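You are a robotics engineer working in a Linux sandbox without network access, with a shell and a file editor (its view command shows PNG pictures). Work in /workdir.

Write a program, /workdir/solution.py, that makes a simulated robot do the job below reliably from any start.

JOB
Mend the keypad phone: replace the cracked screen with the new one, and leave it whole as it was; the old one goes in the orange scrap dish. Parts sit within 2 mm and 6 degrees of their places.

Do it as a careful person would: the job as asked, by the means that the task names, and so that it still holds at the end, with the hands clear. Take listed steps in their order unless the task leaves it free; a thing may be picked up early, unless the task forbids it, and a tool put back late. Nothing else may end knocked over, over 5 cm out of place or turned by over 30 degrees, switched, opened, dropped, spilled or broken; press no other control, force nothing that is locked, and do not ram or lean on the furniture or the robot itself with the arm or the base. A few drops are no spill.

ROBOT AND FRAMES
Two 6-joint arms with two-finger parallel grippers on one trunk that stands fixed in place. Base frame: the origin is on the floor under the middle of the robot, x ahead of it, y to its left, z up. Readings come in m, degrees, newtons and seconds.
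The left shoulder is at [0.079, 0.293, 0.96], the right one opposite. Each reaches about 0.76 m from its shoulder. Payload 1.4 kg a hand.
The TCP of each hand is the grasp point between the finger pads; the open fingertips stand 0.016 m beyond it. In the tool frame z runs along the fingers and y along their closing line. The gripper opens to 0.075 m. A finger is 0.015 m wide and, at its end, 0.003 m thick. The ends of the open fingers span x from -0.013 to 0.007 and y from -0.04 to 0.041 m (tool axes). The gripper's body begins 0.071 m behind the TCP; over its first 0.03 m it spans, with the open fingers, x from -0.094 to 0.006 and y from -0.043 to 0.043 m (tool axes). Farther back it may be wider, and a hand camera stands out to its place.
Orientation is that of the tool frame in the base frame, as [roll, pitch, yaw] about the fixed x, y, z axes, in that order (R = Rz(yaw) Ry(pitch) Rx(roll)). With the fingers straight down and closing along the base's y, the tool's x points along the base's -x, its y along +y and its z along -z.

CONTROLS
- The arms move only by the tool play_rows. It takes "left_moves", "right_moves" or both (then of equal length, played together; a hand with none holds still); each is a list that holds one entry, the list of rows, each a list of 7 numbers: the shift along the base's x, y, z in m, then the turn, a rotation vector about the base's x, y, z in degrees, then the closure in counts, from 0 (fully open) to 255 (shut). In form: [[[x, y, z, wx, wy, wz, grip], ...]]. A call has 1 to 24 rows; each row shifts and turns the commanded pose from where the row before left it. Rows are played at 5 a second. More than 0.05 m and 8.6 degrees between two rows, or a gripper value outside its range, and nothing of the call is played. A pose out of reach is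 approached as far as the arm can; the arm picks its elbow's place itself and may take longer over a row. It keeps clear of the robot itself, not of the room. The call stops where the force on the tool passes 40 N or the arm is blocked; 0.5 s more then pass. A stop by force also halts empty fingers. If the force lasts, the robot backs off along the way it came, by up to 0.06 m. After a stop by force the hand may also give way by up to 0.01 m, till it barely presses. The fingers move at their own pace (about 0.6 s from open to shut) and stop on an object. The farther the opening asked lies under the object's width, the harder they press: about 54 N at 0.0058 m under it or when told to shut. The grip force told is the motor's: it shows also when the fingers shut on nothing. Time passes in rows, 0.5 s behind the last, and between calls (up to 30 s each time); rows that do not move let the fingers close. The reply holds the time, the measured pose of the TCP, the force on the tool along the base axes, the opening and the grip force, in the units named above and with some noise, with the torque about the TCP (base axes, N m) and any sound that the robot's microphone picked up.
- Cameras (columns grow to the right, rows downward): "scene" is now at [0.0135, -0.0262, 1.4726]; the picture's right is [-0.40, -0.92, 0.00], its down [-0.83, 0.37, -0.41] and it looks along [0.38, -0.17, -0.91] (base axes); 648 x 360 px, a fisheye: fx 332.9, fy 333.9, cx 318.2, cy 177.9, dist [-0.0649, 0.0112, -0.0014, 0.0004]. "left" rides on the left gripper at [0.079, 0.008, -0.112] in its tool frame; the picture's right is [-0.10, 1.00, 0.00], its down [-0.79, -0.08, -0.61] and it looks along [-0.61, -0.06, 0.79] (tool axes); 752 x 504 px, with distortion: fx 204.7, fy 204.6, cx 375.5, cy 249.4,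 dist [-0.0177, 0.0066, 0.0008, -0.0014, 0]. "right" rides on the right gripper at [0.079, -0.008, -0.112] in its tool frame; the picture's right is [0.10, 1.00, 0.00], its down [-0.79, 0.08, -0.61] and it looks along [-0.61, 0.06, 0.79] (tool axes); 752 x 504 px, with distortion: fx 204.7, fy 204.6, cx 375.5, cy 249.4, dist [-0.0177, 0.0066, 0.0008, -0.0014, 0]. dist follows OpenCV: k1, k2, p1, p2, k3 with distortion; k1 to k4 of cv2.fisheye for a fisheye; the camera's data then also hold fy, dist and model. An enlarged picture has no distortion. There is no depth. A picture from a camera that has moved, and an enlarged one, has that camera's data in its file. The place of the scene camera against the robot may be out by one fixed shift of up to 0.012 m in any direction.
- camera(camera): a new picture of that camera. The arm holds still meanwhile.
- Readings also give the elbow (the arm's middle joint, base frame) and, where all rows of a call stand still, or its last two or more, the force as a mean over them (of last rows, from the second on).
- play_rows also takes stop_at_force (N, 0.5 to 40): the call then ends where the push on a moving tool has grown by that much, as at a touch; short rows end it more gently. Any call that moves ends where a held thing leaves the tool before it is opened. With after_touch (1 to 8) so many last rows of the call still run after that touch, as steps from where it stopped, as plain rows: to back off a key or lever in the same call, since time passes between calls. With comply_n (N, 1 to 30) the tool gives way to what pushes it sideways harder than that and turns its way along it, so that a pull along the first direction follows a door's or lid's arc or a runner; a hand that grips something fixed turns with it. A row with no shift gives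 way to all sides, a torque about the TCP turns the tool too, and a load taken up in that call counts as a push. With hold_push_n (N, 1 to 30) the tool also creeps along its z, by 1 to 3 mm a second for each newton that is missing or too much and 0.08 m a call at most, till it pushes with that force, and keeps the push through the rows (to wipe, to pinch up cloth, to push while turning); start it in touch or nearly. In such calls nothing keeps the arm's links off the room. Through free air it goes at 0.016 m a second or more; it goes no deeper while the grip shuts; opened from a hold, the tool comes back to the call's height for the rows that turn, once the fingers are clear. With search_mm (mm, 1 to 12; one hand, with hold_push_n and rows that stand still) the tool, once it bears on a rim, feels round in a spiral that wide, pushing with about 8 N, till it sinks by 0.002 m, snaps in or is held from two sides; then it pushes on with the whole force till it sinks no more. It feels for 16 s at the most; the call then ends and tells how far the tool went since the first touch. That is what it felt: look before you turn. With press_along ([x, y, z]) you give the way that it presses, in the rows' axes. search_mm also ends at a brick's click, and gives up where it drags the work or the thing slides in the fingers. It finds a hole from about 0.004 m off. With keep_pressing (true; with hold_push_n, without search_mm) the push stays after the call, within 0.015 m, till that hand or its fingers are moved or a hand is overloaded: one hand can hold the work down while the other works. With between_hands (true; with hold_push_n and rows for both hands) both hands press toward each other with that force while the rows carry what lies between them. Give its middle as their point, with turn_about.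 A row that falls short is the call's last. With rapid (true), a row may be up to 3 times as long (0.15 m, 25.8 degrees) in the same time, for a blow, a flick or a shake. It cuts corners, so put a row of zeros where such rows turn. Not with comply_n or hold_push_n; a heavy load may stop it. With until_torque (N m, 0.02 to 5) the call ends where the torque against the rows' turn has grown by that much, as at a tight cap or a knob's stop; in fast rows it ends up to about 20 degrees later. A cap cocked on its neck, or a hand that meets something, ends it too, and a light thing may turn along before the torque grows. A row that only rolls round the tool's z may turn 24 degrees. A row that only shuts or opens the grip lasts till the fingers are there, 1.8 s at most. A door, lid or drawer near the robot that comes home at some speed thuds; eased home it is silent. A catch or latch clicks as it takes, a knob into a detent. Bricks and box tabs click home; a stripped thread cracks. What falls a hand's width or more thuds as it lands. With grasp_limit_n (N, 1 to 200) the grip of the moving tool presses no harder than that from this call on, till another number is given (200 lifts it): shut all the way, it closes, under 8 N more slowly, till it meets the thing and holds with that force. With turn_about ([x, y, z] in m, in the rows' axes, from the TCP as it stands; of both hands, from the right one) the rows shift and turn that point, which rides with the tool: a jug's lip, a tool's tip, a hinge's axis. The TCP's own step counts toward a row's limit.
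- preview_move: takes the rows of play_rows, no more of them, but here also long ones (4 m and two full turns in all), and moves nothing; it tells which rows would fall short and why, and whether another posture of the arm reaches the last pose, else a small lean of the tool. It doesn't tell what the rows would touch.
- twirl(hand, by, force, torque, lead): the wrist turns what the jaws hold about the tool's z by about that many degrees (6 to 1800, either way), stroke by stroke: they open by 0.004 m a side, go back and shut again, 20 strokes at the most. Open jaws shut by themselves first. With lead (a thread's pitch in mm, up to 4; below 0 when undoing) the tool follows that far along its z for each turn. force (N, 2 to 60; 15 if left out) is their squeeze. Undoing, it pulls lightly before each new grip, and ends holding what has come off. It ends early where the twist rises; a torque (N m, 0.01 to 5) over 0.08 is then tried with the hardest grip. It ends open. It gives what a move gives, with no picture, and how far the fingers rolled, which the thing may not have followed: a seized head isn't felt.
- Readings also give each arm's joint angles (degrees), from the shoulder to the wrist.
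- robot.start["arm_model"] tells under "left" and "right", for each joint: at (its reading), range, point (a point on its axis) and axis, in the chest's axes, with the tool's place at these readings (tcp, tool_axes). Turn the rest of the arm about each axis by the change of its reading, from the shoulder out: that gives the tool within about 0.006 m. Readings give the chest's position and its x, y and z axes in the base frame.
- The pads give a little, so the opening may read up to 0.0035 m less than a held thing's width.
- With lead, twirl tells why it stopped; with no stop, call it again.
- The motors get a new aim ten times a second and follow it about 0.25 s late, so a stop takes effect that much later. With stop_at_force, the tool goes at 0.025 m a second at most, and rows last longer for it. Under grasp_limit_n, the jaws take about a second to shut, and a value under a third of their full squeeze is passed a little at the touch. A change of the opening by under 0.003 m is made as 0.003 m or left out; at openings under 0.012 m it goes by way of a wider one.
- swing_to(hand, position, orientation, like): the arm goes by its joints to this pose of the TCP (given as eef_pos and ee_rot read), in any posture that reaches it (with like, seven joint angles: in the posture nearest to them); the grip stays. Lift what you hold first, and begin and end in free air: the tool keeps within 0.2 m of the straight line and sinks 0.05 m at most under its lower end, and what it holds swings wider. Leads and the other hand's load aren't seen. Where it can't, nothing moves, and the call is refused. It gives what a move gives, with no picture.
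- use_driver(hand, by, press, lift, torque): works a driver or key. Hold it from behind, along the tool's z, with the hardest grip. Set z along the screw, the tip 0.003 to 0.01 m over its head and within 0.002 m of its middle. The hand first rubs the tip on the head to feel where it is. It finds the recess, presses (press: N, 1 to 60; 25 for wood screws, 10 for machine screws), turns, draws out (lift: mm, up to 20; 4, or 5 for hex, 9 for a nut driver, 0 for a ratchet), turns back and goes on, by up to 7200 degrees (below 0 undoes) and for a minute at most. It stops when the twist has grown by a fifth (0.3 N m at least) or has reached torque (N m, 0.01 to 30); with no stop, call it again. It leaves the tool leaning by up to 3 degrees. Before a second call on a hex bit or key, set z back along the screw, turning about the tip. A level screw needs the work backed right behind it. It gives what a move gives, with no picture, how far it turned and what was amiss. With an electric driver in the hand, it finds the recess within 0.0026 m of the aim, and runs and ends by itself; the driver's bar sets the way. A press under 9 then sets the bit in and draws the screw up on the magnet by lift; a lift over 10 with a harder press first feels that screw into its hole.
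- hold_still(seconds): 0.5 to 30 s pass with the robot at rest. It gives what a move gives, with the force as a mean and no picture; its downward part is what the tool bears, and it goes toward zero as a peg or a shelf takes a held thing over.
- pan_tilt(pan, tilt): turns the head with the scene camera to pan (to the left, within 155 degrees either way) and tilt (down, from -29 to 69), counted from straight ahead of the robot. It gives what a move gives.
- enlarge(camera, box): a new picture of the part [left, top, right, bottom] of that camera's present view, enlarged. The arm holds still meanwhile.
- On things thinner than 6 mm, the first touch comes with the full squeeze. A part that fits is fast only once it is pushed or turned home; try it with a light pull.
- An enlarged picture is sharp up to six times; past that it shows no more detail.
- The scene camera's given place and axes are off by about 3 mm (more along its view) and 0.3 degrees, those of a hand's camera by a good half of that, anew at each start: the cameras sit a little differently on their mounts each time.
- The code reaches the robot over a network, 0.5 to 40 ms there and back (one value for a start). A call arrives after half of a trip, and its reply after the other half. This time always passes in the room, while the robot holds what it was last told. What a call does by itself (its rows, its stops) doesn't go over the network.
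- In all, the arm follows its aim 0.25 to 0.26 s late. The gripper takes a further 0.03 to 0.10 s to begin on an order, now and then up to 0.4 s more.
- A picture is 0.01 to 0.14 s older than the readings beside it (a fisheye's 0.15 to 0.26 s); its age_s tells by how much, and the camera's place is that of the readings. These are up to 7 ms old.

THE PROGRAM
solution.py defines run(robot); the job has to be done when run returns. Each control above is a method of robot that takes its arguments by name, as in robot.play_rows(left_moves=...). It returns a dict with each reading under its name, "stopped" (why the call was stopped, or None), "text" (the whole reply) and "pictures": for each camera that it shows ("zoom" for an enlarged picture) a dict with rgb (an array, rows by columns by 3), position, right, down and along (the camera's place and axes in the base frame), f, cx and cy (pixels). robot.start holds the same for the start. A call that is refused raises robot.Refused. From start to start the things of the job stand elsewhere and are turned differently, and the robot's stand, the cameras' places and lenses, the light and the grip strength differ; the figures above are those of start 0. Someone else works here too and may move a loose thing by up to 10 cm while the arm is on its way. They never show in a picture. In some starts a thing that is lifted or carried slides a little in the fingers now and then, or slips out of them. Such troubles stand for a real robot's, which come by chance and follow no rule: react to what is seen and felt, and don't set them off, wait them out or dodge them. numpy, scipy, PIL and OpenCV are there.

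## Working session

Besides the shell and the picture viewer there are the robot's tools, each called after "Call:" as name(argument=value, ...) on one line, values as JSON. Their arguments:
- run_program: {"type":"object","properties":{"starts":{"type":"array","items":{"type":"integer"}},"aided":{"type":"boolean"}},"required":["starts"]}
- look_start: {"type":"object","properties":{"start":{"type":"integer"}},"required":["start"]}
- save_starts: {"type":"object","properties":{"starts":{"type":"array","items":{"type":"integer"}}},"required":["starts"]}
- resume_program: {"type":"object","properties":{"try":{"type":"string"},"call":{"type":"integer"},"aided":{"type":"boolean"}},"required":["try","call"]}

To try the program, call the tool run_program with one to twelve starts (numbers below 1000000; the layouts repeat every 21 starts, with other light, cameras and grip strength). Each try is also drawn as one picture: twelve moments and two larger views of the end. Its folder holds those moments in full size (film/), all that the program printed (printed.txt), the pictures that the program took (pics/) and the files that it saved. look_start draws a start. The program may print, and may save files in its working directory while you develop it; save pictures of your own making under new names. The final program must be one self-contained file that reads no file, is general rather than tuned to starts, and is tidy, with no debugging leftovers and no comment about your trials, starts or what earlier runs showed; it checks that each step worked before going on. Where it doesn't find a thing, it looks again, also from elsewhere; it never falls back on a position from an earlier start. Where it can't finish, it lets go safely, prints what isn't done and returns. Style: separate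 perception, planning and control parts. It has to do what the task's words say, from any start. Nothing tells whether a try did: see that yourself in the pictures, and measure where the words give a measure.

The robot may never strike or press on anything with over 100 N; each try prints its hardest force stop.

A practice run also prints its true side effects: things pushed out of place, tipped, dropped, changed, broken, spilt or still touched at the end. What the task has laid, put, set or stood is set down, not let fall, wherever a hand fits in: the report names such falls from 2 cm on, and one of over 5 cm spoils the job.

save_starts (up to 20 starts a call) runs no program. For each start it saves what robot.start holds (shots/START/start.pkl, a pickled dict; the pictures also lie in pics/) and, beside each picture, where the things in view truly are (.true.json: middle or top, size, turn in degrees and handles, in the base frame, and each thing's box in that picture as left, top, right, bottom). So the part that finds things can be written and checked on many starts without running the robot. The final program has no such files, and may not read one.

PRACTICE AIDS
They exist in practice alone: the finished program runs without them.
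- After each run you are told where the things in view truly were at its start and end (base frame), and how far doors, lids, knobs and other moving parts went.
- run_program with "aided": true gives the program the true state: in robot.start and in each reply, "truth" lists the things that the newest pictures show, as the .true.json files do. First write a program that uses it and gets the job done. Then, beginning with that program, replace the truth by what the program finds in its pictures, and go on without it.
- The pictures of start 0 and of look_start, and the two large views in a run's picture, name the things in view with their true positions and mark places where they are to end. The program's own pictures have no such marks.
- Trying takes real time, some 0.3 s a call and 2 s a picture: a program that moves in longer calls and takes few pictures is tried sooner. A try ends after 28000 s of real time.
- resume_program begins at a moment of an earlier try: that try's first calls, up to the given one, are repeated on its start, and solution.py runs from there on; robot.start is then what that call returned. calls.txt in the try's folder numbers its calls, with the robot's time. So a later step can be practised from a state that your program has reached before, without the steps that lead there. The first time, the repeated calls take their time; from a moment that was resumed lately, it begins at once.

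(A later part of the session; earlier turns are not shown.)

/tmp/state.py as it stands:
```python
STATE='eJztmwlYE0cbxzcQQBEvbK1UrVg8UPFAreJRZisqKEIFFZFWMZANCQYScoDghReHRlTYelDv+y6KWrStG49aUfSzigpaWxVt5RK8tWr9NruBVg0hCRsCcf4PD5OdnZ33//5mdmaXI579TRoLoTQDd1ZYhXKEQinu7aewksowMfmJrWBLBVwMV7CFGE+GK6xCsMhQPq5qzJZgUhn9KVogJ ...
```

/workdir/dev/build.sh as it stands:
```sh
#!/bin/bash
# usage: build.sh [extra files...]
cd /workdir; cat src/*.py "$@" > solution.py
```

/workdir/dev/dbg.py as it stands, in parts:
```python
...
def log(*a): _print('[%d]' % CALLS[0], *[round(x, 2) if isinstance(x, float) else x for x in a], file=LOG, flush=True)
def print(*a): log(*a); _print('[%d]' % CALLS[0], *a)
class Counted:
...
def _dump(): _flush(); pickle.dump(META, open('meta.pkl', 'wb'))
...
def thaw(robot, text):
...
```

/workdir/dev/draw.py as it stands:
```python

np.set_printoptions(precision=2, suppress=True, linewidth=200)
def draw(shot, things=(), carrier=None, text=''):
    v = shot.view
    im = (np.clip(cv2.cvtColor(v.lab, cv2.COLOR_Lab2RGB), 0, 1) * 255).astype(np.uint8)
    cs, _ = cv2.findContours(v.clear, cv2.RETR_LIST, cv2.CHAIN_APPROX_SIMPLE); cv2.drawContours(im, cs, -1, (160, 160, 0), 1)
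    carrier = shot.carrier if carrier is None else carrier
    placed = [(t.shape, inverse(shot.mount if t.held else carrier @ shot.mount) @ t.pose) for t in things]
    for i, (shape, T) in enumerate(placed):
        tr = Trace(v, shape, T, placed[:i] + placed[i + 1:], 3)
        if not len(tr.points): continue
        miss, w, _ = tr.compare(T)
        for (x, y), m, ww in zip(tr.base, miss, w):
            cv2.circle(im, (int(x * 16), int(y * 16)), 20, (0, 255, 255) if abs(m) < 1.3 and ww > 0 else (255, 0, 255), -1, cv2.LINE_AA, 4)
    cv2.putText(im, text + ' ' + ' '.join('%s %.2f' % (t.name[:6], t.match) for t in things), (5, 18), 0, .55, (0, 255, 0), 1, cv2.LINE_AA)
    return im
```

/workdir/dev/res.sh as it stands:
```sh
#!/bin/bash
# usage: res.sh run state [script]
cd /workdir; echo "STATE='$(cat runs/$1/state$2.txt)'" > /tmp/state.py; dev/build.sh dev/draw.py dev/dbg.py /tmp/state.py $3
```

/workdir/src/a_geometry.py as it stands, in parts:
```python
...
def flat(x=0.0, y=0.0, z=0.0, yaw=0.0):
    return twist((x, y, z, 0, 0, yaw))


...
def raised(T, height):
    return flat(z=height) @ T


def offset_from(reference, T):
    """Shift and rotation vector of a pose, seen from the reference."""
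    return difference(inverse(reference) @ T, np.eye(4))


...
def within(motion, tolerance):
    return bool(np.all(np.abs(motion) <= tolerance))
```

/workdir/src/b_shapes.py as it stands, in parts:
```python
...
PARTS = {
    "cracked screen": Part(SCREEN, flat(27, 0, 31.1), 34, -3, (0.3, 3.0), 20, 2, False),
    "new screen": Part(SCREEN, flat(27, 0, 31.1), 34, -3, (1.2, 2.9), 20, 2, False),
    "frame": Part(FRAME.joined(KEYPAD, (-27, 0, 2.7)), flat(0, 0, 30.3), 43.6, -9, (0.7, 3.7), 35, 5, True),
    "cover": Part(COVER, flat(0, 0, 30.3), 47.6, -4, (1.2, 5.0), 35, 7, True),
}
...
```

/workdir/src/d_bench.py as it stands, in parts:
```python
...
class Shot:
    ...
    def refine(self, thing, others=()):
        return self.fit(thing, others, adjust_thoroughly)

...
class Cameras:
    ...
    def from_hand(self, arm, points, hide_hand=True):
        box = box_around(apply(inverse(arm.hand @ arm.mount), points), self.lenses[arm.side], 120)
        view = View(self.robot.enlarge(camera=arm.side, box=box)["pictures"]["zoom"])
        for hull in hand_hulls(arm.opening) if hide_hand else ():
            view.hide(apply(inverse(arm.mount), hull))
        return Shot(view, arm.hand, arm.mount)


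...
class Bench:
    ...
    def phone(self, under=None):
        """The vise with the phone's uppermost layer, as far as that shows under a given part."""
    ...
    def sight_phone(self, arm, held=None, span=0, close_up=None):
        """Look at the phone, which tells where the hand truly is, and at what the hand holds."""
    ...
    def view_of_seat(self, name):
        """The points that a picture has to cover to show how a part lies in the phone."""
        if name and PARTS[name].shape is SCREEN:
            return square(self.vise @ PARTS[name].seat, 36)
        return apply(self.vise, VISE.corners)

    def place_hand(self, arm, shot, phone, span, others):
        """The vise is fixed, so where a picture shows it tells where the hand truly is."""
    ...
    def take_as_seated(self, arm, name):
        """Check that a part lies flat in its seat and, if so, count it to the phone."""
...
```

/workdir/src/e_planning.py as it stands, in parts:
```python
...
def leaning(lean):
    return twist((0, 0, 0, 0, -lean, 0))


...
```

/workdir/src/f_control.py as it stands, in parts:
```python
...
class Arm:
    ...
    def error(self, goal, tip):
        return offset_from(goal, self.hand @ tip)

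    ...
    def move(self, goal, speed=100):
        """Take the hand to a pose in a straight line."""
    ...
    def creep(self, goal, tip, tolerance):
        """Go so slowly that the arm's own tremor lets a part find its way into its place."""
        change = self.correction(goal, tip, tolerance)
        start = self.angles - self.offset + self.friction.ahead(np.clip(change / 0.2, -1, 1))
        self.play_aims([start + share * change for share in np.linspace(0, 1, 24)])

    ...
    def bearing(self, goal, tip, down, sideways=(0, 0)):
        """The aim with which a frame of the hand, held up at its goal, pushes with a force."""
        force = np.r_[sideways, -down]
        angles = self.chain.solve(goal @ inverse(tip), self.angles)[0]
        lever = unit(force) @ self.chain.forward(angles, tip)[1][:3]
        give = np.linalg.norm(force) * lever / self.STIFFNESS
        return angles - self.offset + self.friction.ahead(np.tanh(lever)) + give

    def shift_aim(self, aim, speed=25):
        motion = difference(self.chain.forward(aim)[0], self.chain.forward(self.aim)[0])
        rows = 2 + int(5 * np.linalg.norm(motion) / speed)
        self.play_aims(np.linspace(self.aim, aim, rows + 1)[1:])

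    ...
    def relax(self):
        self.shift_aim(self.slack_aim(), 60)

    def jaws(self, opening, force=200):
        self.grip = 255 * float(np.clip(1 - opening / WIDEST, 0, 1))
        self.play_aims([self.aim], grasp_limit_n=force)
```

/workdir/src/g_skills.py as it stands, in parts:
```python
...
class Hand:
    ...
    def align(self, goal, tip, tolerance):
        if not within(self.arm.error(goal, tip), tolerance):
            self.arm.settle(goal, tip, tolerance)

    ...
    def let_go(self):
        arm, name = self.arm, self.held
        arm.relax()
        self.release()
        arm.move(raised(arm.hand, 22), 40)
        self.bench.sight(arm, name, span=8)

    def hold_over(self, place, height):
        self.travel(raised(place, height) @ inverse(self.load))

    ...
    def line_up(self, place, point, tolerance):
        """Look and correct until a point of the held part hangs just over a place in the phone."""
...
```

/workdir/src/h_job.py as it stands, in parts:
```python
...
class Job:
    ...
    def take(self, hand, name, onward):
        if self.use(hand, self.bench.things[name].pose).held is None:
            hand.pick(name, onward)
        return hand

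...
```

```bash
cd /workdir; sed -n '/press the frame/,$p' runs/042_start16/log.txt | cut -c1-150 | head -120
```

```text
[154] == press the frame back on None
[167] grip frame 42.8 3.46 4.24 0.91
[174]   seen [-0.87  1.07 -0.    0.14  0.23 -0.02] [ -5.8    3.51 -27.97] 0.97
[178]   seen [ 0.15  0.13  0.1  -0.01  0.13  0.15] [ -5.8    3.5  -27.98] 0.96
[179] sink
[180]   seen [-0.15 -0.26  1.64 -0.05  0.49  0.03] [ -5.74   3.43 -27.97] 0.95
[181] press 5 [-0.37  0.4   0.27 -0.11  0.14  0.05] 
[182] press 10 [-1.1   0.33 -0.93  0.06  0.25 -0.03] 
[183] press 14 [-1.38  0.49 -2.11  0.04  0.21 -0.03] 
[184] press 17 [-2.19 -0.41 -3.23  0.18  0.25 -0.14] 
[185] press 20 [-2.6  -0.18 -4.01  0.23  0.31 -0.21] 
[186] press 23 [-4.2   0.82 -6.13  0.38  0.52 -0.25] 
[190]   seen [-0.38 -0.57 -0.4  -0.04  0.69  0.  ] [ -5.73   3.14 -28.82] 0.95
[192]   seen [ 0.5  -0.2   1.26  0.12  0.62  0.1 ] [ -5.72   3.12 -28.83] 0.96
[193] sink
[194]   seen [-0.2  -0.1   1.8   0.28  1.01 -0.  ] [ -5.69   3.1  -28.83] 0.96
[195] sink
[196]   seen [-0.13 -0.19  1.67  0.26  0.95 -0.02] [ -5.74   3.13 -28.76] 0.95
[197] press 5 [-0.5   0.22  0.05  0.06  0.28 -0.03] 
[198] press 10 [-0.44  0.28 -0.53 -0.02  0.08 -0.09] 
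[199] press 14 [-0.91  0.59 -2.13  0.11  0.25 -0.12] 
[200] press 17 [-1.12  1.22 -2.5   0.08 -0.02 -0.07] 
[201] press 20 [-2.42  2.11 -5.22  0.24  0.19 -0.07] 
[202] press 23 [-2.07  1.42 -4.72  0.34  0.2  -0.11] 
[206]   seen [ 0.47 -0.35  0.13  0.02  0.63  0.04] [ -5.63   2.5  -29.45] 0.96
[207] sink
[208]   seen [-0.2  -0.2   1.74  0.05  1.18 -0.14] [ -5.59   2.44 -29.42] 0.92
[209] sink
[210]   seen [-0.11 -0.24  1.67  0.01  1.04 -0.05] [ -5.62   2.46 -29.34] 0.92
[211] press 5 [-0.45  0.07  0.36 -0.26  0.34 -0.06] 
[212] press 10 [-0.44  0.99 -0.77 -0.23 -0.06  0.02] 
[213] press 14 [-0.89  1.03 -1.56 -0.22 -0.06 -0.05] 
[214] press 17 [-1.32  1.04 -2.57 -0.14  0.04 -0.1 ] 
[215] press 20 [-1.22  1.24 -3.15 -0.06 -0.05 -0.07] 
[216] press 23 [-1.87  1.29 -4.62  0.46  0.08 -0.07] 
[225] touch frame [ 1.   -0.33  1.26 -0.31  0.03 -0.18]
[229] Trouble: the frame did not go into its place.
[231] == press the frame back on 364.7
[252] grip frame 42.8 0.59 1.2 0.95
[260] grip frame 42.8 2.27 2.72 0.89
[267]   seen [ 0.33  0.79 -0.06 -0.35  0.53 -0.09] [ -9.63   2.32 -29.6 ] 0.89
[271]   seen [ 0.16 -0.01 -1.46 -0.23  0.29 -0.  ] [ -9.65   2.34 -29.59] 0.89
[272] sink
[273]   seen [-0.14 -0.19  1.63 -0.04  0.36 -0.04] [ -9.72   2.35 -29.56] 0.91
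[274] press 5 [-0.33  0.01  1.01 -0.27 -0.05 -0.02] 
[275] press 10 [-0.84  0.28 -0.89 -0.04  0.06 -0.01] 
[276] press 14 [-1.57 -0.23 -1.65 -0.09 -0.14 -0.09] 
[277] press 17 [-1.71 -0.06 -2.83 -0.12 -0.24 -0.13] 
[278] press 20 [-1.86  0.25 -3.44 -0.01 -0.14 -0.06] 
[279] press 23 [-3.48  1.7  -6.08  0.47  0.19 -0.1 ] 
[283]   seen [-2.3  -0.5  -2.63 -0.21  1.23  0.02] [ -9.52   1.79 -30.63] 0.91
[285]   seen [-0.18  0.01  1.06 -0.13  0.45  0.01] [ -9.56   1.79 -30.6 ] 0.9
[286] sink
[287]   seen [-0.08 -0.03  1.6  -0.01  0.35 -0.  ] [ -9.56   1.78 -30.61] 0.91
[288] press 5 [-0.64  0.3   0.07 -0.18  0.09 -0.  ] 
[289] press 10 [-0.78  0.44 -1.24 -0.13  0.11 -0.07] 
[290] press 14 [-1.63 -0.59 -2.14 -0.07  0.04 -0.2 ] 
[291] press 17 [-1.86 -0.14 -2.95  0.09  0.16 -0.17] 
[292] press 20 [-1.8   0.47 -3.85  0.34  0.27 -0.12] 
[293] press 23 [-3.33  1.68 -6.05  0.43  0.27 -0.13] 
[297]   seen [-1.17  0.26 -1.01 -0.47  0.92  0.06] [ -9.43   1.31 -31.42] 0.9
[301]   seen [-0.    0.46 -0.82 -0.1   0.3  -0.15] [ -9.44   1.3  -31.39] 0.9
[306]   seen [-0.38  0.66  0.69 -0.3  -0.06  0.02] [ -9.44   1.29 -31.4 ] 0.91
[308]   seen [ 0.29  0.21  0.6  -0.37 -0.2   0.02] [ -9.45   1.3  -31.39] 0.91
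[309] sink
[310]   seen [-0.33 -0.49  1.57 -0.39  0.14 -0.11] [ -9.45   1.29 -31.42] 0.9
[311] press 5 [-0.69  0.56  0.07 -0.14  0.11 -0.02] 
[312] press 10 [-0.9   0.39 -1.21  0.03  0.12 -0.11] 
[313] press 14 [-1.73  0.77 -3.13  0.14  0.23 -0.12] snap
[318] seated frame 0.94 [ 0.1  -0.05 -0.05 -0.38  0.06 -0.15]
[318] == press the cover back on None
[331] grip cover 46.9 3.17 3.08 0.95
[339]   seen [ 0.62  0.14  1.14 -0.22  0.03  0.24] [ -3.39   3.1  -28.2 ] 0.96
[341]   seen [-0.22 -0.41 -0.25 -0.25  0.4   0.05] [ -3.34   3.06 -28.22] 0.96
[345]   seen [0.45 0.61 0.34 0.09 0.32 0.01] [ -3.37   3.06 -28.19] 0.95
[347]   seen [-0.51 -0.25 -0.77 -0.2   0.6  -0.15] [ -3.35   3.1  -28.25] 0.97
[349] sink
[350]   seen [ 0.08 -0.14  1.48 -0.05  0.79  0.05] [ -3.39   3.1  -28.24] 0.97
[351] press 5 [-0.05  0.24 -0.38 -0.23  0.29 -0.02] 
[352] press 10 [-0.47  0.56 -1.22 -0.18 -0.11  0.08] 
[353] press 14 [-0.61  0.68 -2.43 -0.04  0.1   0.08] 
[354] press 17 [-1.5   0.09 -3.72 -0.02 -0.   -0.02] snap
[359] seated cover 0.98 [-0.37 -0.03  0.1  -0.31  0.4   0.1 ]
[361] The phone is mended.
[361] cpu 28.49
```

```bash
cd /workdir; for r in runs/042_start*; do echo $r; sed -n '/put in the new/,/press the cover/p' $r/log.txt | grep -B3 -A1 -E "seated new|press 5" | grep -E "seated|seen|press 5" | cut -c1-130 | tail -8; done
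```

```text
runs/042_start11
[179]   seen [ 0.61 -0.28  0.08  1.1  -2.47  0.18] [ -2.66   2.84 -32.49] 0.78
[181]   seen [-0.82 -0.27  0.21  0.91 -1.35  0.07] [ -2.46   2.73 -33.4 ] 0.85
[186] seated new screen 0.72 [-0.34 -0.1   0.2  -0.38 -0.42  0.21]
runs/042_start12
[115]   seen [-0.89 -0.58 -0.28  0.22  1.15 -0.3 ] [-2.62  1.77 -3.83] 0.94
[120]   seen [-0.47 -0.32 -0.06  0.54 -3.1  -0.1 ] [-2.43  1.35 -5.57] 0.97
[125] seated new screen 0.98 [-0.6  -0.05  0.63 -0.55 -0.47  0.09]
[144]   seen [ 0.38 -0.26  1.14  0.13  0.14  0.08] [-8.14  2.31 -3.5 ] 0.88
[146]   seen [ 0.11 -0.44  1.42  0.39  0.46 -0.02] [-8.12  2.17 -3.58] 0.93
[147] press 5 [-0.45 -0.12  0.19  0.2   0.06 -0.08] 
runs/042_start13
[127]   seen [-0.39 -0.51 -1.3  -0.02  0.24 -0.28] [ -2.44   1.38 -25.92] 0.93
[132]   seen [-0.06 -0.29  0.08  1.09 -3.49 -0.2 ] [ -2.15   1.25 -27.85] 0.95
[137] seated new screen 0.97 [ 0.15 -0.11  0.04 -0.13 -0.2   0.07]
[154]   seen [ 0.07 -0.02 -1.39  0.25  0.17  0.06] [ -9.17   2.27 -19.62] 0.94
[156]   seen [ 0.12 -0.13  1.37  0.32  0.29  0.06] [ -9.12   2.2  -19.64] 0.91
[157] press 5 [-0.16 -0.11 -0.12  0.13 -0.05  0.05] 
runs/042_start14
[118]   seen [-0.95 -0.24  0.39  0.65 -2.32  0.  ] [ -1.64   1.24 -24.39] 0.82
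[123] seated new screen 0.82 [-0.79 -0.13  0.6  -0.6  -0.23  0.12]
[145]   seen [ 0.08 -0.27  1.77  0.2   0.18  0.09] [ -8.17   2.32 -16.05] 0.93
[147]   seen [ 0.14 -0.35  1.27  0.25  0.22  0.1 ] [ -8.16   2.31 -16.06] 0.92
[148] press 5 [-0.09 -0.25  0.38  0.08  0.    0.11] 
[159]   seen [-0.23 -0.03 -0.96  0.09  0.    0.2 ] [ -8.2    2.19 -16.32] 0.94
[161]   seen [ 0.11 -0.18  1.41  0.   -0.04 -0.19] [ -8.1    2.05 -16.32] 0.86
[162] press 5 [-0.37  0.04  0.32 -0.04 -0.06 -0.09] 
runs/042_start15
[138]   seen [ 0.3  -0.13  0.39 -0.21  0.12  0.19] [ -3.59   2.12 -29.73] 0.77
[143]   seen [-0.81 -0.21  0.21  0.92 -2.13 -0.11] [ -2.69   1.65 -32.59] 0.74
[148] seated new screen 0.72 [-0.55 -0.12  0.23 -0.39 -0.33  0.04]
runs/042_start16
[273]   seen [-0.14 -0.19  1.63 -0.04  0.36 -0.04] [ -9.72   2.35 -29.56] 0.91
[274] press 5 [-0.33  0.01  1.01 -0.27 -0.05 -0.02] 
[285]   seen [-0.18  0.01  1.06 -0.13  0.45  0.01] [ -9.56   1.79 -30.6 ] 0.9
[287]   seen [-0.08 -0.03  1.6  -0.01  0.35 -0.  ] [ -9.56   1.78 -30.61] 0.91
[288] press 5 [-0.64  0.3   0.07 -0.18  0.09 -0.  ] 
[308]   seen [ 0.29  0.21  0.6  -0.37 -0.2   0.02] [ -9.45   1.3  -31.39] 0.91
[310]   seen [-0.33 -0.49  1.57 -0.39  0.14 -0.11] [ -9.45   1.29 -31.42] 0.9
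[311] press 5 [-0.69  0.56  0.07 -0.14  0.11 -0.02] 
runs/042_start17
[147]   seen [-0.84 -0.79 -1.09 -0.32  0.04 -0.04] [ -1.62   2.14 -30.09] 0.88
[152]   seen [-1.02 -0.24  0.24  0.82 -1.13  0.01] [ -0.83   1.78 -33.8 ] 0.86
[157] seated new screen 0.82 [-0.87 -0.15  0.33 -0.31 -0.32  0.03]
[180]   seen [ 0.4  -0.07  0.07  0.35 -0.15 -0.11] [ -6.42   3.04 -27.81] 0.97
[182]   seen [-0.24 -0.35  1.56  0.32  0.22  0.09] [ -6.34   2.98 -27.82] 0.95
[183] press 5 [-1.27 -0.38  0.13  0.02  0.02  0.01] 
runs/042_start18
[169]   seen [-0.27 -0.41 -0.09  0.44  0.11  0.15] [ -3.23   2.11 -29.47] 0.91
[174]   seen [-0.2  -0.27  0.14  0.36 -1.25 -0.03] [ -2.78   1.89 -33.43] 0.95
[179] seated new screen 0.92 [-0.33 -0.04  0.   -0.15 -0.23  0.04]
[208]   seen [ 0.31 -0.16 -0.58 -0.01 -0.55 -0.01] [ -8.7    1.97 -19.86] 0.91
[210]   seen [-0.17 -0.29  1.56  0.14 -0.12 -0.11] [ -8.58   1.83 -19.93] 0.89
[211] press 5 [-0.88 -0.37  1.29  0.09  0.05 -0.19] 
runs/042_start19
runs/042_start20
[139]   seen [-0.37 -0.25 -0.65  0.   -0.91 -0.27] [ -3.77   1.53 -19.86] 0.92
[144]   seen [-0.59 -0.1   0.21  0.9  -4.52 -0.06] [ -3.49   1.3  -20.62] 0.84
[149] seated new screen 0.94 [-0.67 -0.13  0.45 -0.53 -0.22  0.08]
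[173]   seen [-0.12  0.35  0.16  0.27 -0.17 -0.02] [-11.59   1.17 -13.72] 0.92
[175]   seen [-0.02  0.07  0.87  0.44  0.1  -0.08] [-11.58   1.15 -13.73] 0.9
[176] press 5 [-0.49 -0.24 -0.53  0.14  0.01 -0.18] 
```

```bash
cd /workdir; sed -n '/put in the new/,/press the frame/p' runs/042_start16/log.txt | cut -c1-150 | head -40; cat dev/raw.py dev/raw2.py; ls runs/042_start16/ | tr '\n' ' '
```

```text
[109] == put in the new screen None
[123] grip new screen 33.1 3.17 3.63 0.82
[131] grip new screen 33.1 2.27 2.2 0.8
[138]   seen [-0.19  0.87 -0.88  0.17  0.28 -0.04] [ -3.12   2.21 -29.98] 0.89
[140]   seen [ 0.71 -0.46  0.94 -0.24 -0.04 -0.01] [ -3.18   2.25 -29.99] 0.87
[144] slide 2
[145]   seen [ 1.24 -0.33 -0.    1.05 -3.66  0.33] [ -2.88   2.16 -31.5 ] 0.77
[146] slide 3
[147]   seen [ 0.91 -0.33  0.09  0.52 -2.53  0.29] [ -2.86   2.13 -32.71] 0.8
[148] slide 4
[149]   seen [-0.6  -0.31  0.1   0.49 -2.01  0.15] [ -2.86   2.12 -33.01] 0.9
[154] seated new screen 0.78 [-0.27 -0.19 -0.01 -0.1  -0.35  0.1 ]
[154] == press the frame back on None
exec(open('/workdir/dev/off.py').read())
M={m['call']:m for m in shots(sys.argv[1])}
ims=[np.array(Image.open(M[int(c)]['file']).convert('RGB')) for c in sys.argv[3:]]
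for im,c in zip(ims,sys.argv[3:]): cv2.putText(im,c,(5,18),0,.6,(0,255,0),1)
montage(ims,int(sys.argv[2]))
exec(open('/workdir/dev/off.py').read())
M={m['call']:m for m in shots(sys.argv[1])}
cs=sys.argv[2:]
ims=[np.array(Image.open(M[int(c)]['file']).convert('RGB')) for c in cs]+[np.array(Image.open('/workdir/runs/%s/v%03d.jpg'%(sys.argv[1],int(c))).convert('RGB')) for c in cs]
montage(ims,len(cs))
calls.txt film film.png log.txt meta.pkl pics printed.txt solution.py state006.txt state017.txt state044.txt state084.txt state109.txt state154.txt state231.txt state318.txt v005.jpg v006.jpg v008.jpg v011.jpg v013.jpg v015.jpg v017.jpg v021.jpg v023.jpg v030.jpg v032.jpg v037.jpg v044.jpg v049.jpg v051.jpg v058.jpg v061.jpg v068.jpg v070.jpg v073.jpg v077.jpg v084.jpg v088.jpg v090.jpg v095.jpg v097.jpg v100.jpg v102.jpg v109.jpg v115.jpg v117.jpg v123.jpg v126.jpg v131.jpg v133.jpg v136.jpg v138.jpg v140.jpg v145.jpg v147.jpg v149.jpg v153.jpg v154.jpg v158.jpg v160.jpg v167.jpg v169.jpg v172.jpg v174.jpg v178.jpg v180.jpg v190.jpg v192.jpg v194.jpg v196.jpg v206.jpg v208.jpg v210.jpg v222.jpg v229.jpg v234.jpg v236.jpg v245.jpg v252.jpg v255.jpg v260.jpg v262.jpg v265.jpg v267.jpg v271.jpg v273.jpg v283.jpg v285.jpg v287.jpg v297.jpg v301.jpg v306.jpg v308.jpg v310.jpg v317.jpg v318.jpg v324.jpg v326.jpg v331.jpg v333.jpg v337.jpg v339.jpg v341.jpg v345.jpg v347.jpg v350.jpg v358.jpg v359.jpg 
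```

```bash
cd /workdir; python3 dev/raw.py 042_start16 3 154 180 265 273 310 318; python3 -c "
from PIL import Image; print(Image.open('/tmp/m.png').size)"
```

```text
(2000, 892)
```

View /tmp/m.png

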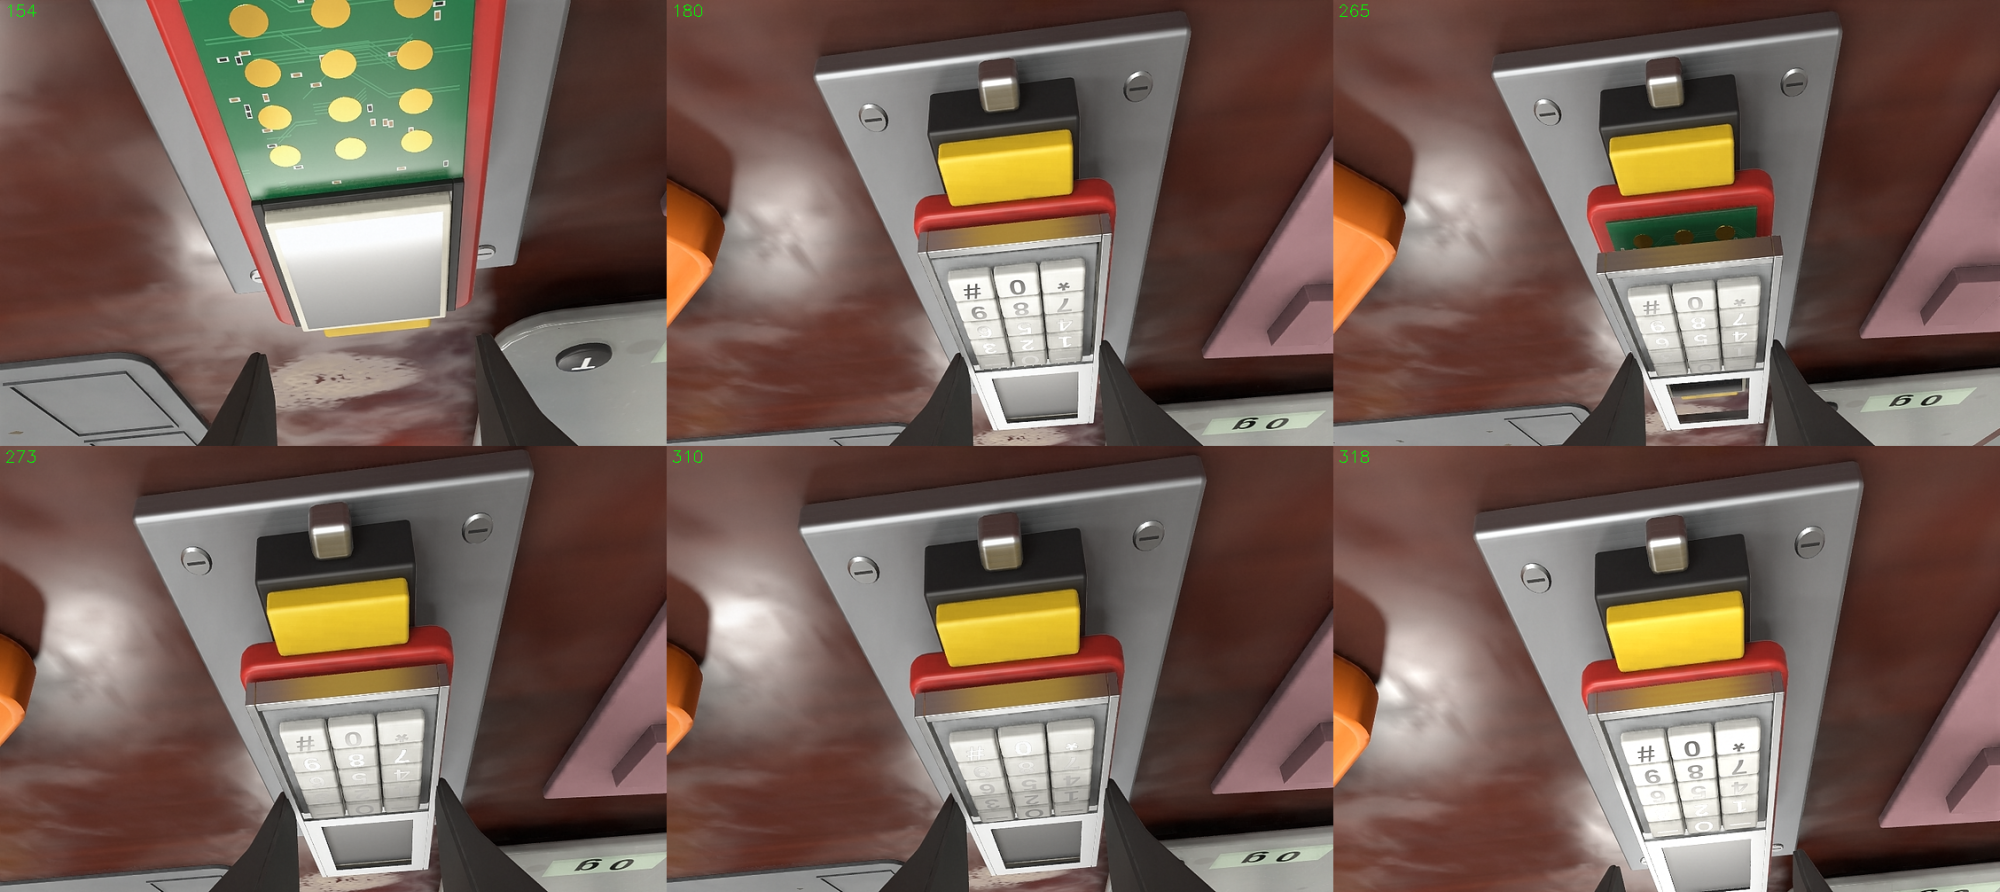

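```bash
cd /workdir; cat > dev/e13.py <<'EOF'

def run(robot):
    robot = Counted(robot); job = thaw(robot, STATE)
    hand, bench = job.left, job.bench; arm = hand.arm
    seat = bench.vise @ PARTS['frame'].seat
    rng = np.random.default_rng(1)
    sides = [(0, 0), (1.5, 0), (-1.5, 0), (0, 1.5), (0, -1.5)]
    def look(tag):
        bench.sight_phone(arm, 'frame', close_up='frame')
        e = arm.error(seat, hand.load); log('  ', tag, e, offset_from(hand.load, np.eye(4))[[0, 2, 4]]); return e
    try:
      for i in range(20):
        if not hand.held:
            job.take(hand, 'frame', [seat])
            hand.hold_over(seat, 12); bench.sight_phone(arm, 'frame', span=12)
        side = sides[i % 5]
        hand.line_up(seat, np.eye(4), (0.5, 0.4, 2, 0.7, 0.7, 0.35))
        ok = False
        for depth in (0.7, 1.5):
            arm.creep(raised(seat, -depth), hand.load, (0.3, 0.3, 0.6, 0.8, 0.8, 0.4))
            ok = within(look('sink'), (0.7, 0.7, 2.0, 2, 2, 1.2))
            if ok: break
        arm.heard = ''
        if ok:
            arm.shift_aim(arm.bearing(seat, hand.load, 0.7, side), 10)
            arm.shift_aim(arm.bearing(seat, hand.load, 4, side), 10)
            for force in (9, 14, 16):
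                arm.shift_aim(arm.bearing(seat, hand.load, force), 20)
                if 'snap' in arm.heard: break
                if force == 9: look('at 9')
        log('RESULT', i, side, ok, arm.heard, force if ok else '')
        if 'snap' in arm.heard:
            hand.let_go(); bench.take_as_seated(arm, 'frame')
        else:
            arm.relax(); arm.move(raised(arm.hand, 4), 20)
    finally: _dump()
EOF
dev/res.sh 042_start16 154 dev/e13.py
```

```text
(no output)
```

Call:
resume_program(try="042_start16", call=154)

```text
start 16: the program ran to its end; ended at 879 s after 432 calls; force stops 0; side effects: none; picture: runs/050_start16/film.png
truly, at the start (base frame, m): new screen middle [0.544, 0.16, 0.766], turned -95.0 degrees; keypad middle [0.488, 0.05, 0.786], turned -90.0 degrees; front cover middle [0.515, 0.05, 0.784], turned -90.0 degrees; cracked screen middle [0.542, 0.05, 0.783], turned -90.0 degrees; orange scrap dish top [0.46, -0.089, 0.754], turned -55.0 degrees; scrap dish middle [0.46, -0.089, 0.76], turned -55.0 degrees; screen rest middle [0.489, 0.199, 0.757], turned -95.0 degrees; kitchen scale tare button middle [0.634, 0.115, 0.769], slid to -0.0 (shut 0.0, open 0.002); kitchen scale middle [0.72, 0.17, 0.759], turned -90.0 degrees
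truly, at the end (base frame, m): new screen middle [0.542, 0.05, 0.783], turned -90.0 degrees; keypad middle [0.488, 0.05, 0.786], turned -90.0 degrees; screen frame middle [0.515, 0.05, 0.783], turned -90.0 degrees; front cover middle [0.389, 0.062, 0.754], turned -180.0 degrees; cracked screen middle [0.46, -0.091, 0.756], turned -131.0 degrees; orange scrap dish top [0.46, -0.089, 0.754], turned -55.0 degrees; kitchen scale tare button middle [0.634, 0.115, 0.769], slid to -0.0 (shut 0.0, open 0.002); scrap dish middle [0.46, -0.089, 0.76], turned -55.0 degrees; screen rest middle [0.489, 0.199, 0.757], turned -95.0 degrees; kitchen scale middle [0.72, 0.17, 0.759], turned -90.0 degrees; glue cap middle [0.804, -0.125, 0.763], turned -122.0 degrees; precision screwdriver middle [0.741, -0.267, 0.758], turned -57.0 degrees; glue tube middle [0.853, -0.148, 0.763], turned -123.0 degrees; scrap parts tub middle [0.91, 0.075, 0.77], turned -90.0 degrees; silicone work mat middle [0.778, -0.252, 0.751], turned -90.0 degrees; good parts tub middle [0.91, 0.2, 0.77], turned -90.0 degrees
truly, parts that move: kitchen scale tare button slides from 0 (shut) to 2 (open) mm: -0 at the start, -0 to -0 on the way, -0 at the end
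```

```bash
cd /workdir; grep -E "sink|at 9|RESULT|seated|grip" runs/050_start16/log.txt | cut -c1-130
```

```text
[165] grip frame 42.8 2.05 2.32 0.91
[181]    sink [-0.17 -0.3   1.72 -0.31  0.12 -0.02] [ -8.85   2.   -27.57]
[185]    at 9 [-0.18 -0.29  1.36 -0.12 -0.46  0.  ] [ -8.77   1.95 -27.55]
[186] RESULT 0 (0, 0) True snap 14
[191] seated frame 0.86 [-0.25 -0.05  0.35  0.24 -0.08  0.02]
[203] grip frame 42.8 2.65 3.04 0.92
[224]    sink [-0.03 -0.15  1.7   0.19  0.71 -0.16] [ -7.27   2.68 -27.91]
[228]    at 9 [ 0.06 -0.08  1.48  0.09 -0.09 -0.13] [ -7.27   2.69 -28.13]
[230] RESULT 1 (1.5, 0) True  16
[243]    sink [-0.12  0.01  1.68 -0.45  0.25 -0.02] [ -7.23   2.49 -28.47]
[247]    at 9 [-0.15 -0.31  1.39  0.16 -0.34 -0.06] [ -7.19   2.44 -28.47]
[248] RESULT 2 (-1.5, 0) True snap 14
[253] seated frame 0.85 [-0.26 -0.04  0.42  0.19 -0.14 -0.04]
[263] grip frame 42.8 2.17 2.59 0.91
[272]    sink [ 0.01 -0.11  1.5   0.03  0.24 -0.14] [ -8.5    2.24 -27.66]
[276]    at 9 [-0.02  0.13  1.5   0.03 -0.15 -0.14] [ -8.47   2.17 -27.84]
[278] RESULT 3 (0, 1.5) True  16
[288]    sink [-0.04 -0.02  1.56 -0.11  0.05  0.1 ] [ -8.44   1.97 -28.1 ]
[292]    at 9 [-0.13 -0.37  1.4   0.07 -0.56  0.01] [ -8.41   1.9  -28.1 ]
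[293] RESULT 4 (0, -1.5) True snap 14
[298] seated frame 0.84 [-0.26 -0.03  0.37  0.22 -0.09  0.  ]
[307] grip frame 42.8 3.0 3.86 0.91
[315]    sink [-0.08 -0.17  1.65  0.19  0.47 -0.02] [ -8.08   3.06 -28.22]
[319]    at 9 [-0.07 -0.13  1.52  0.07 -0.15 -0.18] [ -8.03   3.01 -28.42]
[321] RESULT 5 (0, 0) True  16
[329]    sink [-0.13 -0.36  3.01  0.11  0.39 -0.31] [ -8.09   2.92 -28.36]
[331]    sink [-0.03 -0.32  2.83  0.16  0.24 -0.11] [ -8.1    2.93 -28.2 ]
[331] RESULT 6 (1.5, 0) False  
[347]    sink [-0.04 -0.    1.61  0.31  0.47  0.02] [ -8.07   2.92 -28.19]
[351]    at 9 [-0.06 -0.27  1.49  0.27  0.14 -0.15] [ -8.04   2.88 -28.45]
[353] RESULT 7 (-1.5, 0) True  16
[361]    sink [-0.11 -0.2   1.68  0.36  0.74 -0.05] [ -8.01   2.78 -28.69]
[365]    at 9 [ 0.06  0.06  1.47  0.14 -0.16 -0.17] [ -8.06   2.77 -28.65]
[367] RESULT 8 (0, 1.5) True  16
[377]    sink [-0.08 -0.11  1.69  0.05  0.59  0.03] [ -7.98   2.6  -28.85]
[381]    at 9 [-0.18 -0.35  1.48  0.05 -0.49 -0.01] [ -7.92   2.54 -28.86]
[382] RESULT 9 (0, -1.5) True snap 14
[387] seated frame 0.88 [ 0.06 -0.05  0.71  0.17 -0.79 -0.03]
[399] grip frame 42.8 3.24 3.7 0.91
[407]    sink [-0.08 -0.22  1.55  0.1   0.19 -0.02] [ -7.96   3.28 -27.7 ]
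[411]    at 9 [-0.01 -0.25  1.48  0.13 -0.14 -0.1 ] [ -7.97   3.27 -27.63]
[413] RESULT 10 (0, 0) True  16
[425]    sink [ 0.01 -0.18  1.64  0.4   0.55  0.06] [ -7.97   3.17 -27.83]
[429]    at 9 [ 0.07 -0.05  1.44  0.09 -0.12 -0.23] [ -8.     3.19 -27.83]
[431] RESULT 11 (1.5, 0) True  16
[445]    sink [ 0.01 -0.11  1.54  0.02  0.17 -0.13] [ -7.97   3.06 -28.15]
[449]    at 9 [-0.   -0.19  1.45  0.07 -0.15 -0.21] [ -7.94   3.02 -28.44]
[451] RESULT 12 (-1.5, 0) True  16
[461]    sink [-0.04 -0.09  1.62  0.19  0.43  0.19] [ -7.92   2.95 -28.67]
[465]    at 9 [ 0.02  0.08  1.49  0.04 -0.18 -0.04] [ -7.94   2.93 -28.8 ]
[467] RESULT 13 (0, 1.5) True  16
[475]    sink [-0.01  0.02  1.62 -0.15 -0.21  0.01] [ -7.93   2.85 -28.77]
[479]    at 9 [-0.09 -0.36  1.37  0.13 -0.58  0.03] [ -7.88   2.79 -28.75]
[480] RESULT 14 (0, -1.5) True snap 14
[485] seated frame 0.87 [-0.21 -0.03  0.35  0.2  -0.13  0.02]
[494] grip frame 42.8 4.21 4.06 0.96
[503] grip frame 42.8 1.13 1.75 0.95
[513]    sink [-0.12 -0.31  1.56  0.03  0.3  -0.04] [-10.37   1.14 -27.35]
[517]    at 9 [ 0.01 -0.25  1.42  0.09 -0.11 -0.02] [-10.36   1.11 -27.55]
[519] RESULT 15 (0, 0) True  16
[527]    sink [-0.01 -0.14  1.52 -0.14  0.15 -0.07] [-10.35   1.02 -27.69]
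[531]    at 9 [ 0.11 -0.05  1.41  0.09 -0.15 -0.16] [-10.4    1.03 -27.82]
[533] RESULT 16 (1.5, 0) True  16
[543]    sink [-0.02  0.05  1.6   0.43  0.52  0.08] [-10.34   0.92 -28.03]
[547]    at 9 [-0.06 -0.22  1.47  0.28 -0.11 -0.17] [-10.25   0.84 -28.28]
[549] RESULT 17 (-1.5, 0) True  16
[559]    sink [ 0.02 -0.11  1.53 -0.16  0.29 -0.08] [-10.29   0.78 -28.4 ]
[563]    at 9 [ 0.06  0.18  1.37  0.14 -0.14 -0.15] [-10.35   0.78 -28.38]
[565] RESULT 18 (0, 1.5) True  16
[576]    sink [-0.   -0.12  1.55  0.2   0.52  0.03] [-10.26   0.68 -28.49]
[580]    at 9 [-0.08 -0.36  1.34  0.13 -0.38  0.01] [-10.24   0.63 -28.47]
[581] RESULT 19 (0, -1.5) True snap 14
[586] seated frame 0.86 [-0.23 -0.06  0.42  0.21 -0.21 -0.02]
```

```bash
cd /workdir; cat > dev/e14.py <<'EOF'

def run(robot):
    robot = Counted(robot); job = thaw(robot, STATE)
    hand, bench = job.left, job.bench; arm = hand.arm
    seat = bench.vise @ PARTS['frame'].seat
    sides = [(0, 1.5), (1.5, 0), (0, 0), (0, 1.5), (1.5, 1), (0, 0)]
    def look(tag):
        bench.sight_phone(arm, 'frame', close_up='frame')
        e = arm.error(seat, hand.load); log('  ', tag, e, offset_from(hand.load, np.eye(4))[[0, 2, 4]]); return e
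    try:
      for i in range(6):
        if not hand.held:
            job.take(hand, 'frame', [seat])
            hand.hold_over(seat, 12); bench.sight_phone(arm, 'frame', span=12)
        side = sides[i]
        hand.line_up(seat, np.eye(4), (0.5, 0.4, 2, 0.7, 0.7, 0.35))
        ok = False
        for depth in (0.7, 1.5):
            arm.creep(raised(seat, -depth), hand.load, (0.3, 0.3, 0.6, 0.8, 0.8, 0.4))
            ok = within(look('sink'), (0.7, 0.7, 2.0, 2, 2, 1.2))
            if ok: break
        arm.heard = ''
        if not ok:
            arm.relax(); arm.move(raised(arm.hand, 4), 20); continue
        arm.shift_aim(arm.bearing(seat, hand.load, 0.7, side), 10)
        arm.shift_aim(arm.bearing(seat, hand.load, 4, side), 10)
        arm.shift_aim(arm.bearing(seat, hand.load, 9), 20); look('at 9')
        arm.shift_aim(arm.bearing(seat, hand.load, 15), 20)
        log('gripped press', arm.heard)
        lean = offset_from(np.eye(4), hand.load)[4]
        arm.shift_aim(arm.bearing(seat, hand.load, 2), 20)
        hand.let_go(); bench.take_as_seated(arm, 'frame'); 
        if 'snap' in arm.heard: continue
        if 'frame' in bench.seated: bench.seated.remove('frame')
        arm.jaws(0, 20)
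        spot = seat @ flat(1, 0, 7.2); tip = leaning(-lean)
        hand.align(raised(spot, 5), tip, (1, 1, 2, 2, 2, 2))
        arm.creep(spot, tip, (.5, .5, .6, 1, 1, 1))
        for force in (3, 7, 11, 14, 17, 20, 24, 28):
            arm.shift_aim(arm.bearing(spot, tip, force), 20)
            log('tip', force, arm.error(spot, tip), arm.heard)
            if force in (7, 20):
                shot = bench.cameras.from_hand(arm, bench.view_of_seat('frame'))
                part = replace(bench.things['frame'], pose=seat @ flat(z=1))
                bench.place_hand(arm, shot, bench.phone('frame'), 0, [part])
                part = shot.refine(part, [bench.phone('frame')]); log('   free at', force, part.match, offset_from(seat, part.pose), arm.error(spot, tip))
            if 'snap' in arm.heard: break
        log('RESULT', i, side, arm.heard, force)
        arm.relax(); arm.move(raised(arm.hand, 22), 30); arm.jaws(52)
        bench.take_as_seated(arm, 'frame')
    finally: _dump()
EOF
dev/res.sh 042_start16 154 dev/e14.py
```

```text
(no output)
```

Call:
resume_program(try="042_start16", call=154)

```text
start 16: the program ran to its end; ended at 702 s after 308 calls; force stops 0; side effects: none; picture: runs/051_start16/film.png
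truly, at the start (base frame, m): new screen middle [0.544, 0.16, 0.766], turned -95.0 degrees; keypad middle [0.488, 0.05, 0.786], turned -90.0 degrees; front cover middle [0.515, 0.05, 0.784], turned -90.0 degrees; cracked screen middle [0.542, 0.05, 0.783], turned -90.0 degrees; orange scrap dish top [0.46, -0.089, 0.754], turned -55.0 degrees; scrap dish middle [0.46, -0.089, 0.76], turned -55.0 degrees; screen rest middle [0.489, 0.199, 0.757], turned -95.0 degrees; kitchen scale tare button middle [0.634, 0.115, 0.769], slid to -0.0 (shut 0.0, open 0.002); kitchen scale middle [0.72, 0.17, 0.759], turned -90.0 degrees
truly, at the end (base frame, m): new screen middle [0.542, 0.05, 0.783], turned -90.0 degrees; keypad middle [0.489, 0.05, 0.788], turned -90.0 degrees; screen frame middle [0.515, 0.05, 0.784], turned -90.0 degrees; front cover middle [0.389, 0.062, 0.754], turned -180.0 degrees; cracked screen middle [0.46, -0.091, 0.756], turned -131.0 degrees; orange scrap dish top [0.46, -0.089, 0.754], turned -55.0 degrees; kitchen scale tare button middle [0.634, 0.115, 0.769], slid to -0.0 (shut 0.0, open 0.002); scrap dish middle [0.46, -0.089, 0.76], turned -55.0 degrees; screen rest middle [0.489, 0.199, 0.757], turned -95.0 degrees; kitchen scale middle [0.72, 0.17, 0.759], turned -90.0 degrees; glue cap middle [0.804, -0.125, 0.763], turned -122.0 degrees; glue tube middle [0.853, -0.148, 0.763], turned -123.0 degrees; precision screwdriver middle [0.741, -0.267, 0.758], turned -57.0 degrees; scrap parts tub middle [0.91, 0.075, 0.77], turned -90.0 degrees; silicone work mat middle [0.778, -0.252, 0.751], turned -90.0 degrees; good parts tub middle [0.91, 0.2, 0.77], turned -90.0 degrees
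truly, parts that move: kitchen scale tare button slides from 0 (shut) to 2 (open) mm: -0 at the start, -0 to -0 on the way, -0 at the end
```

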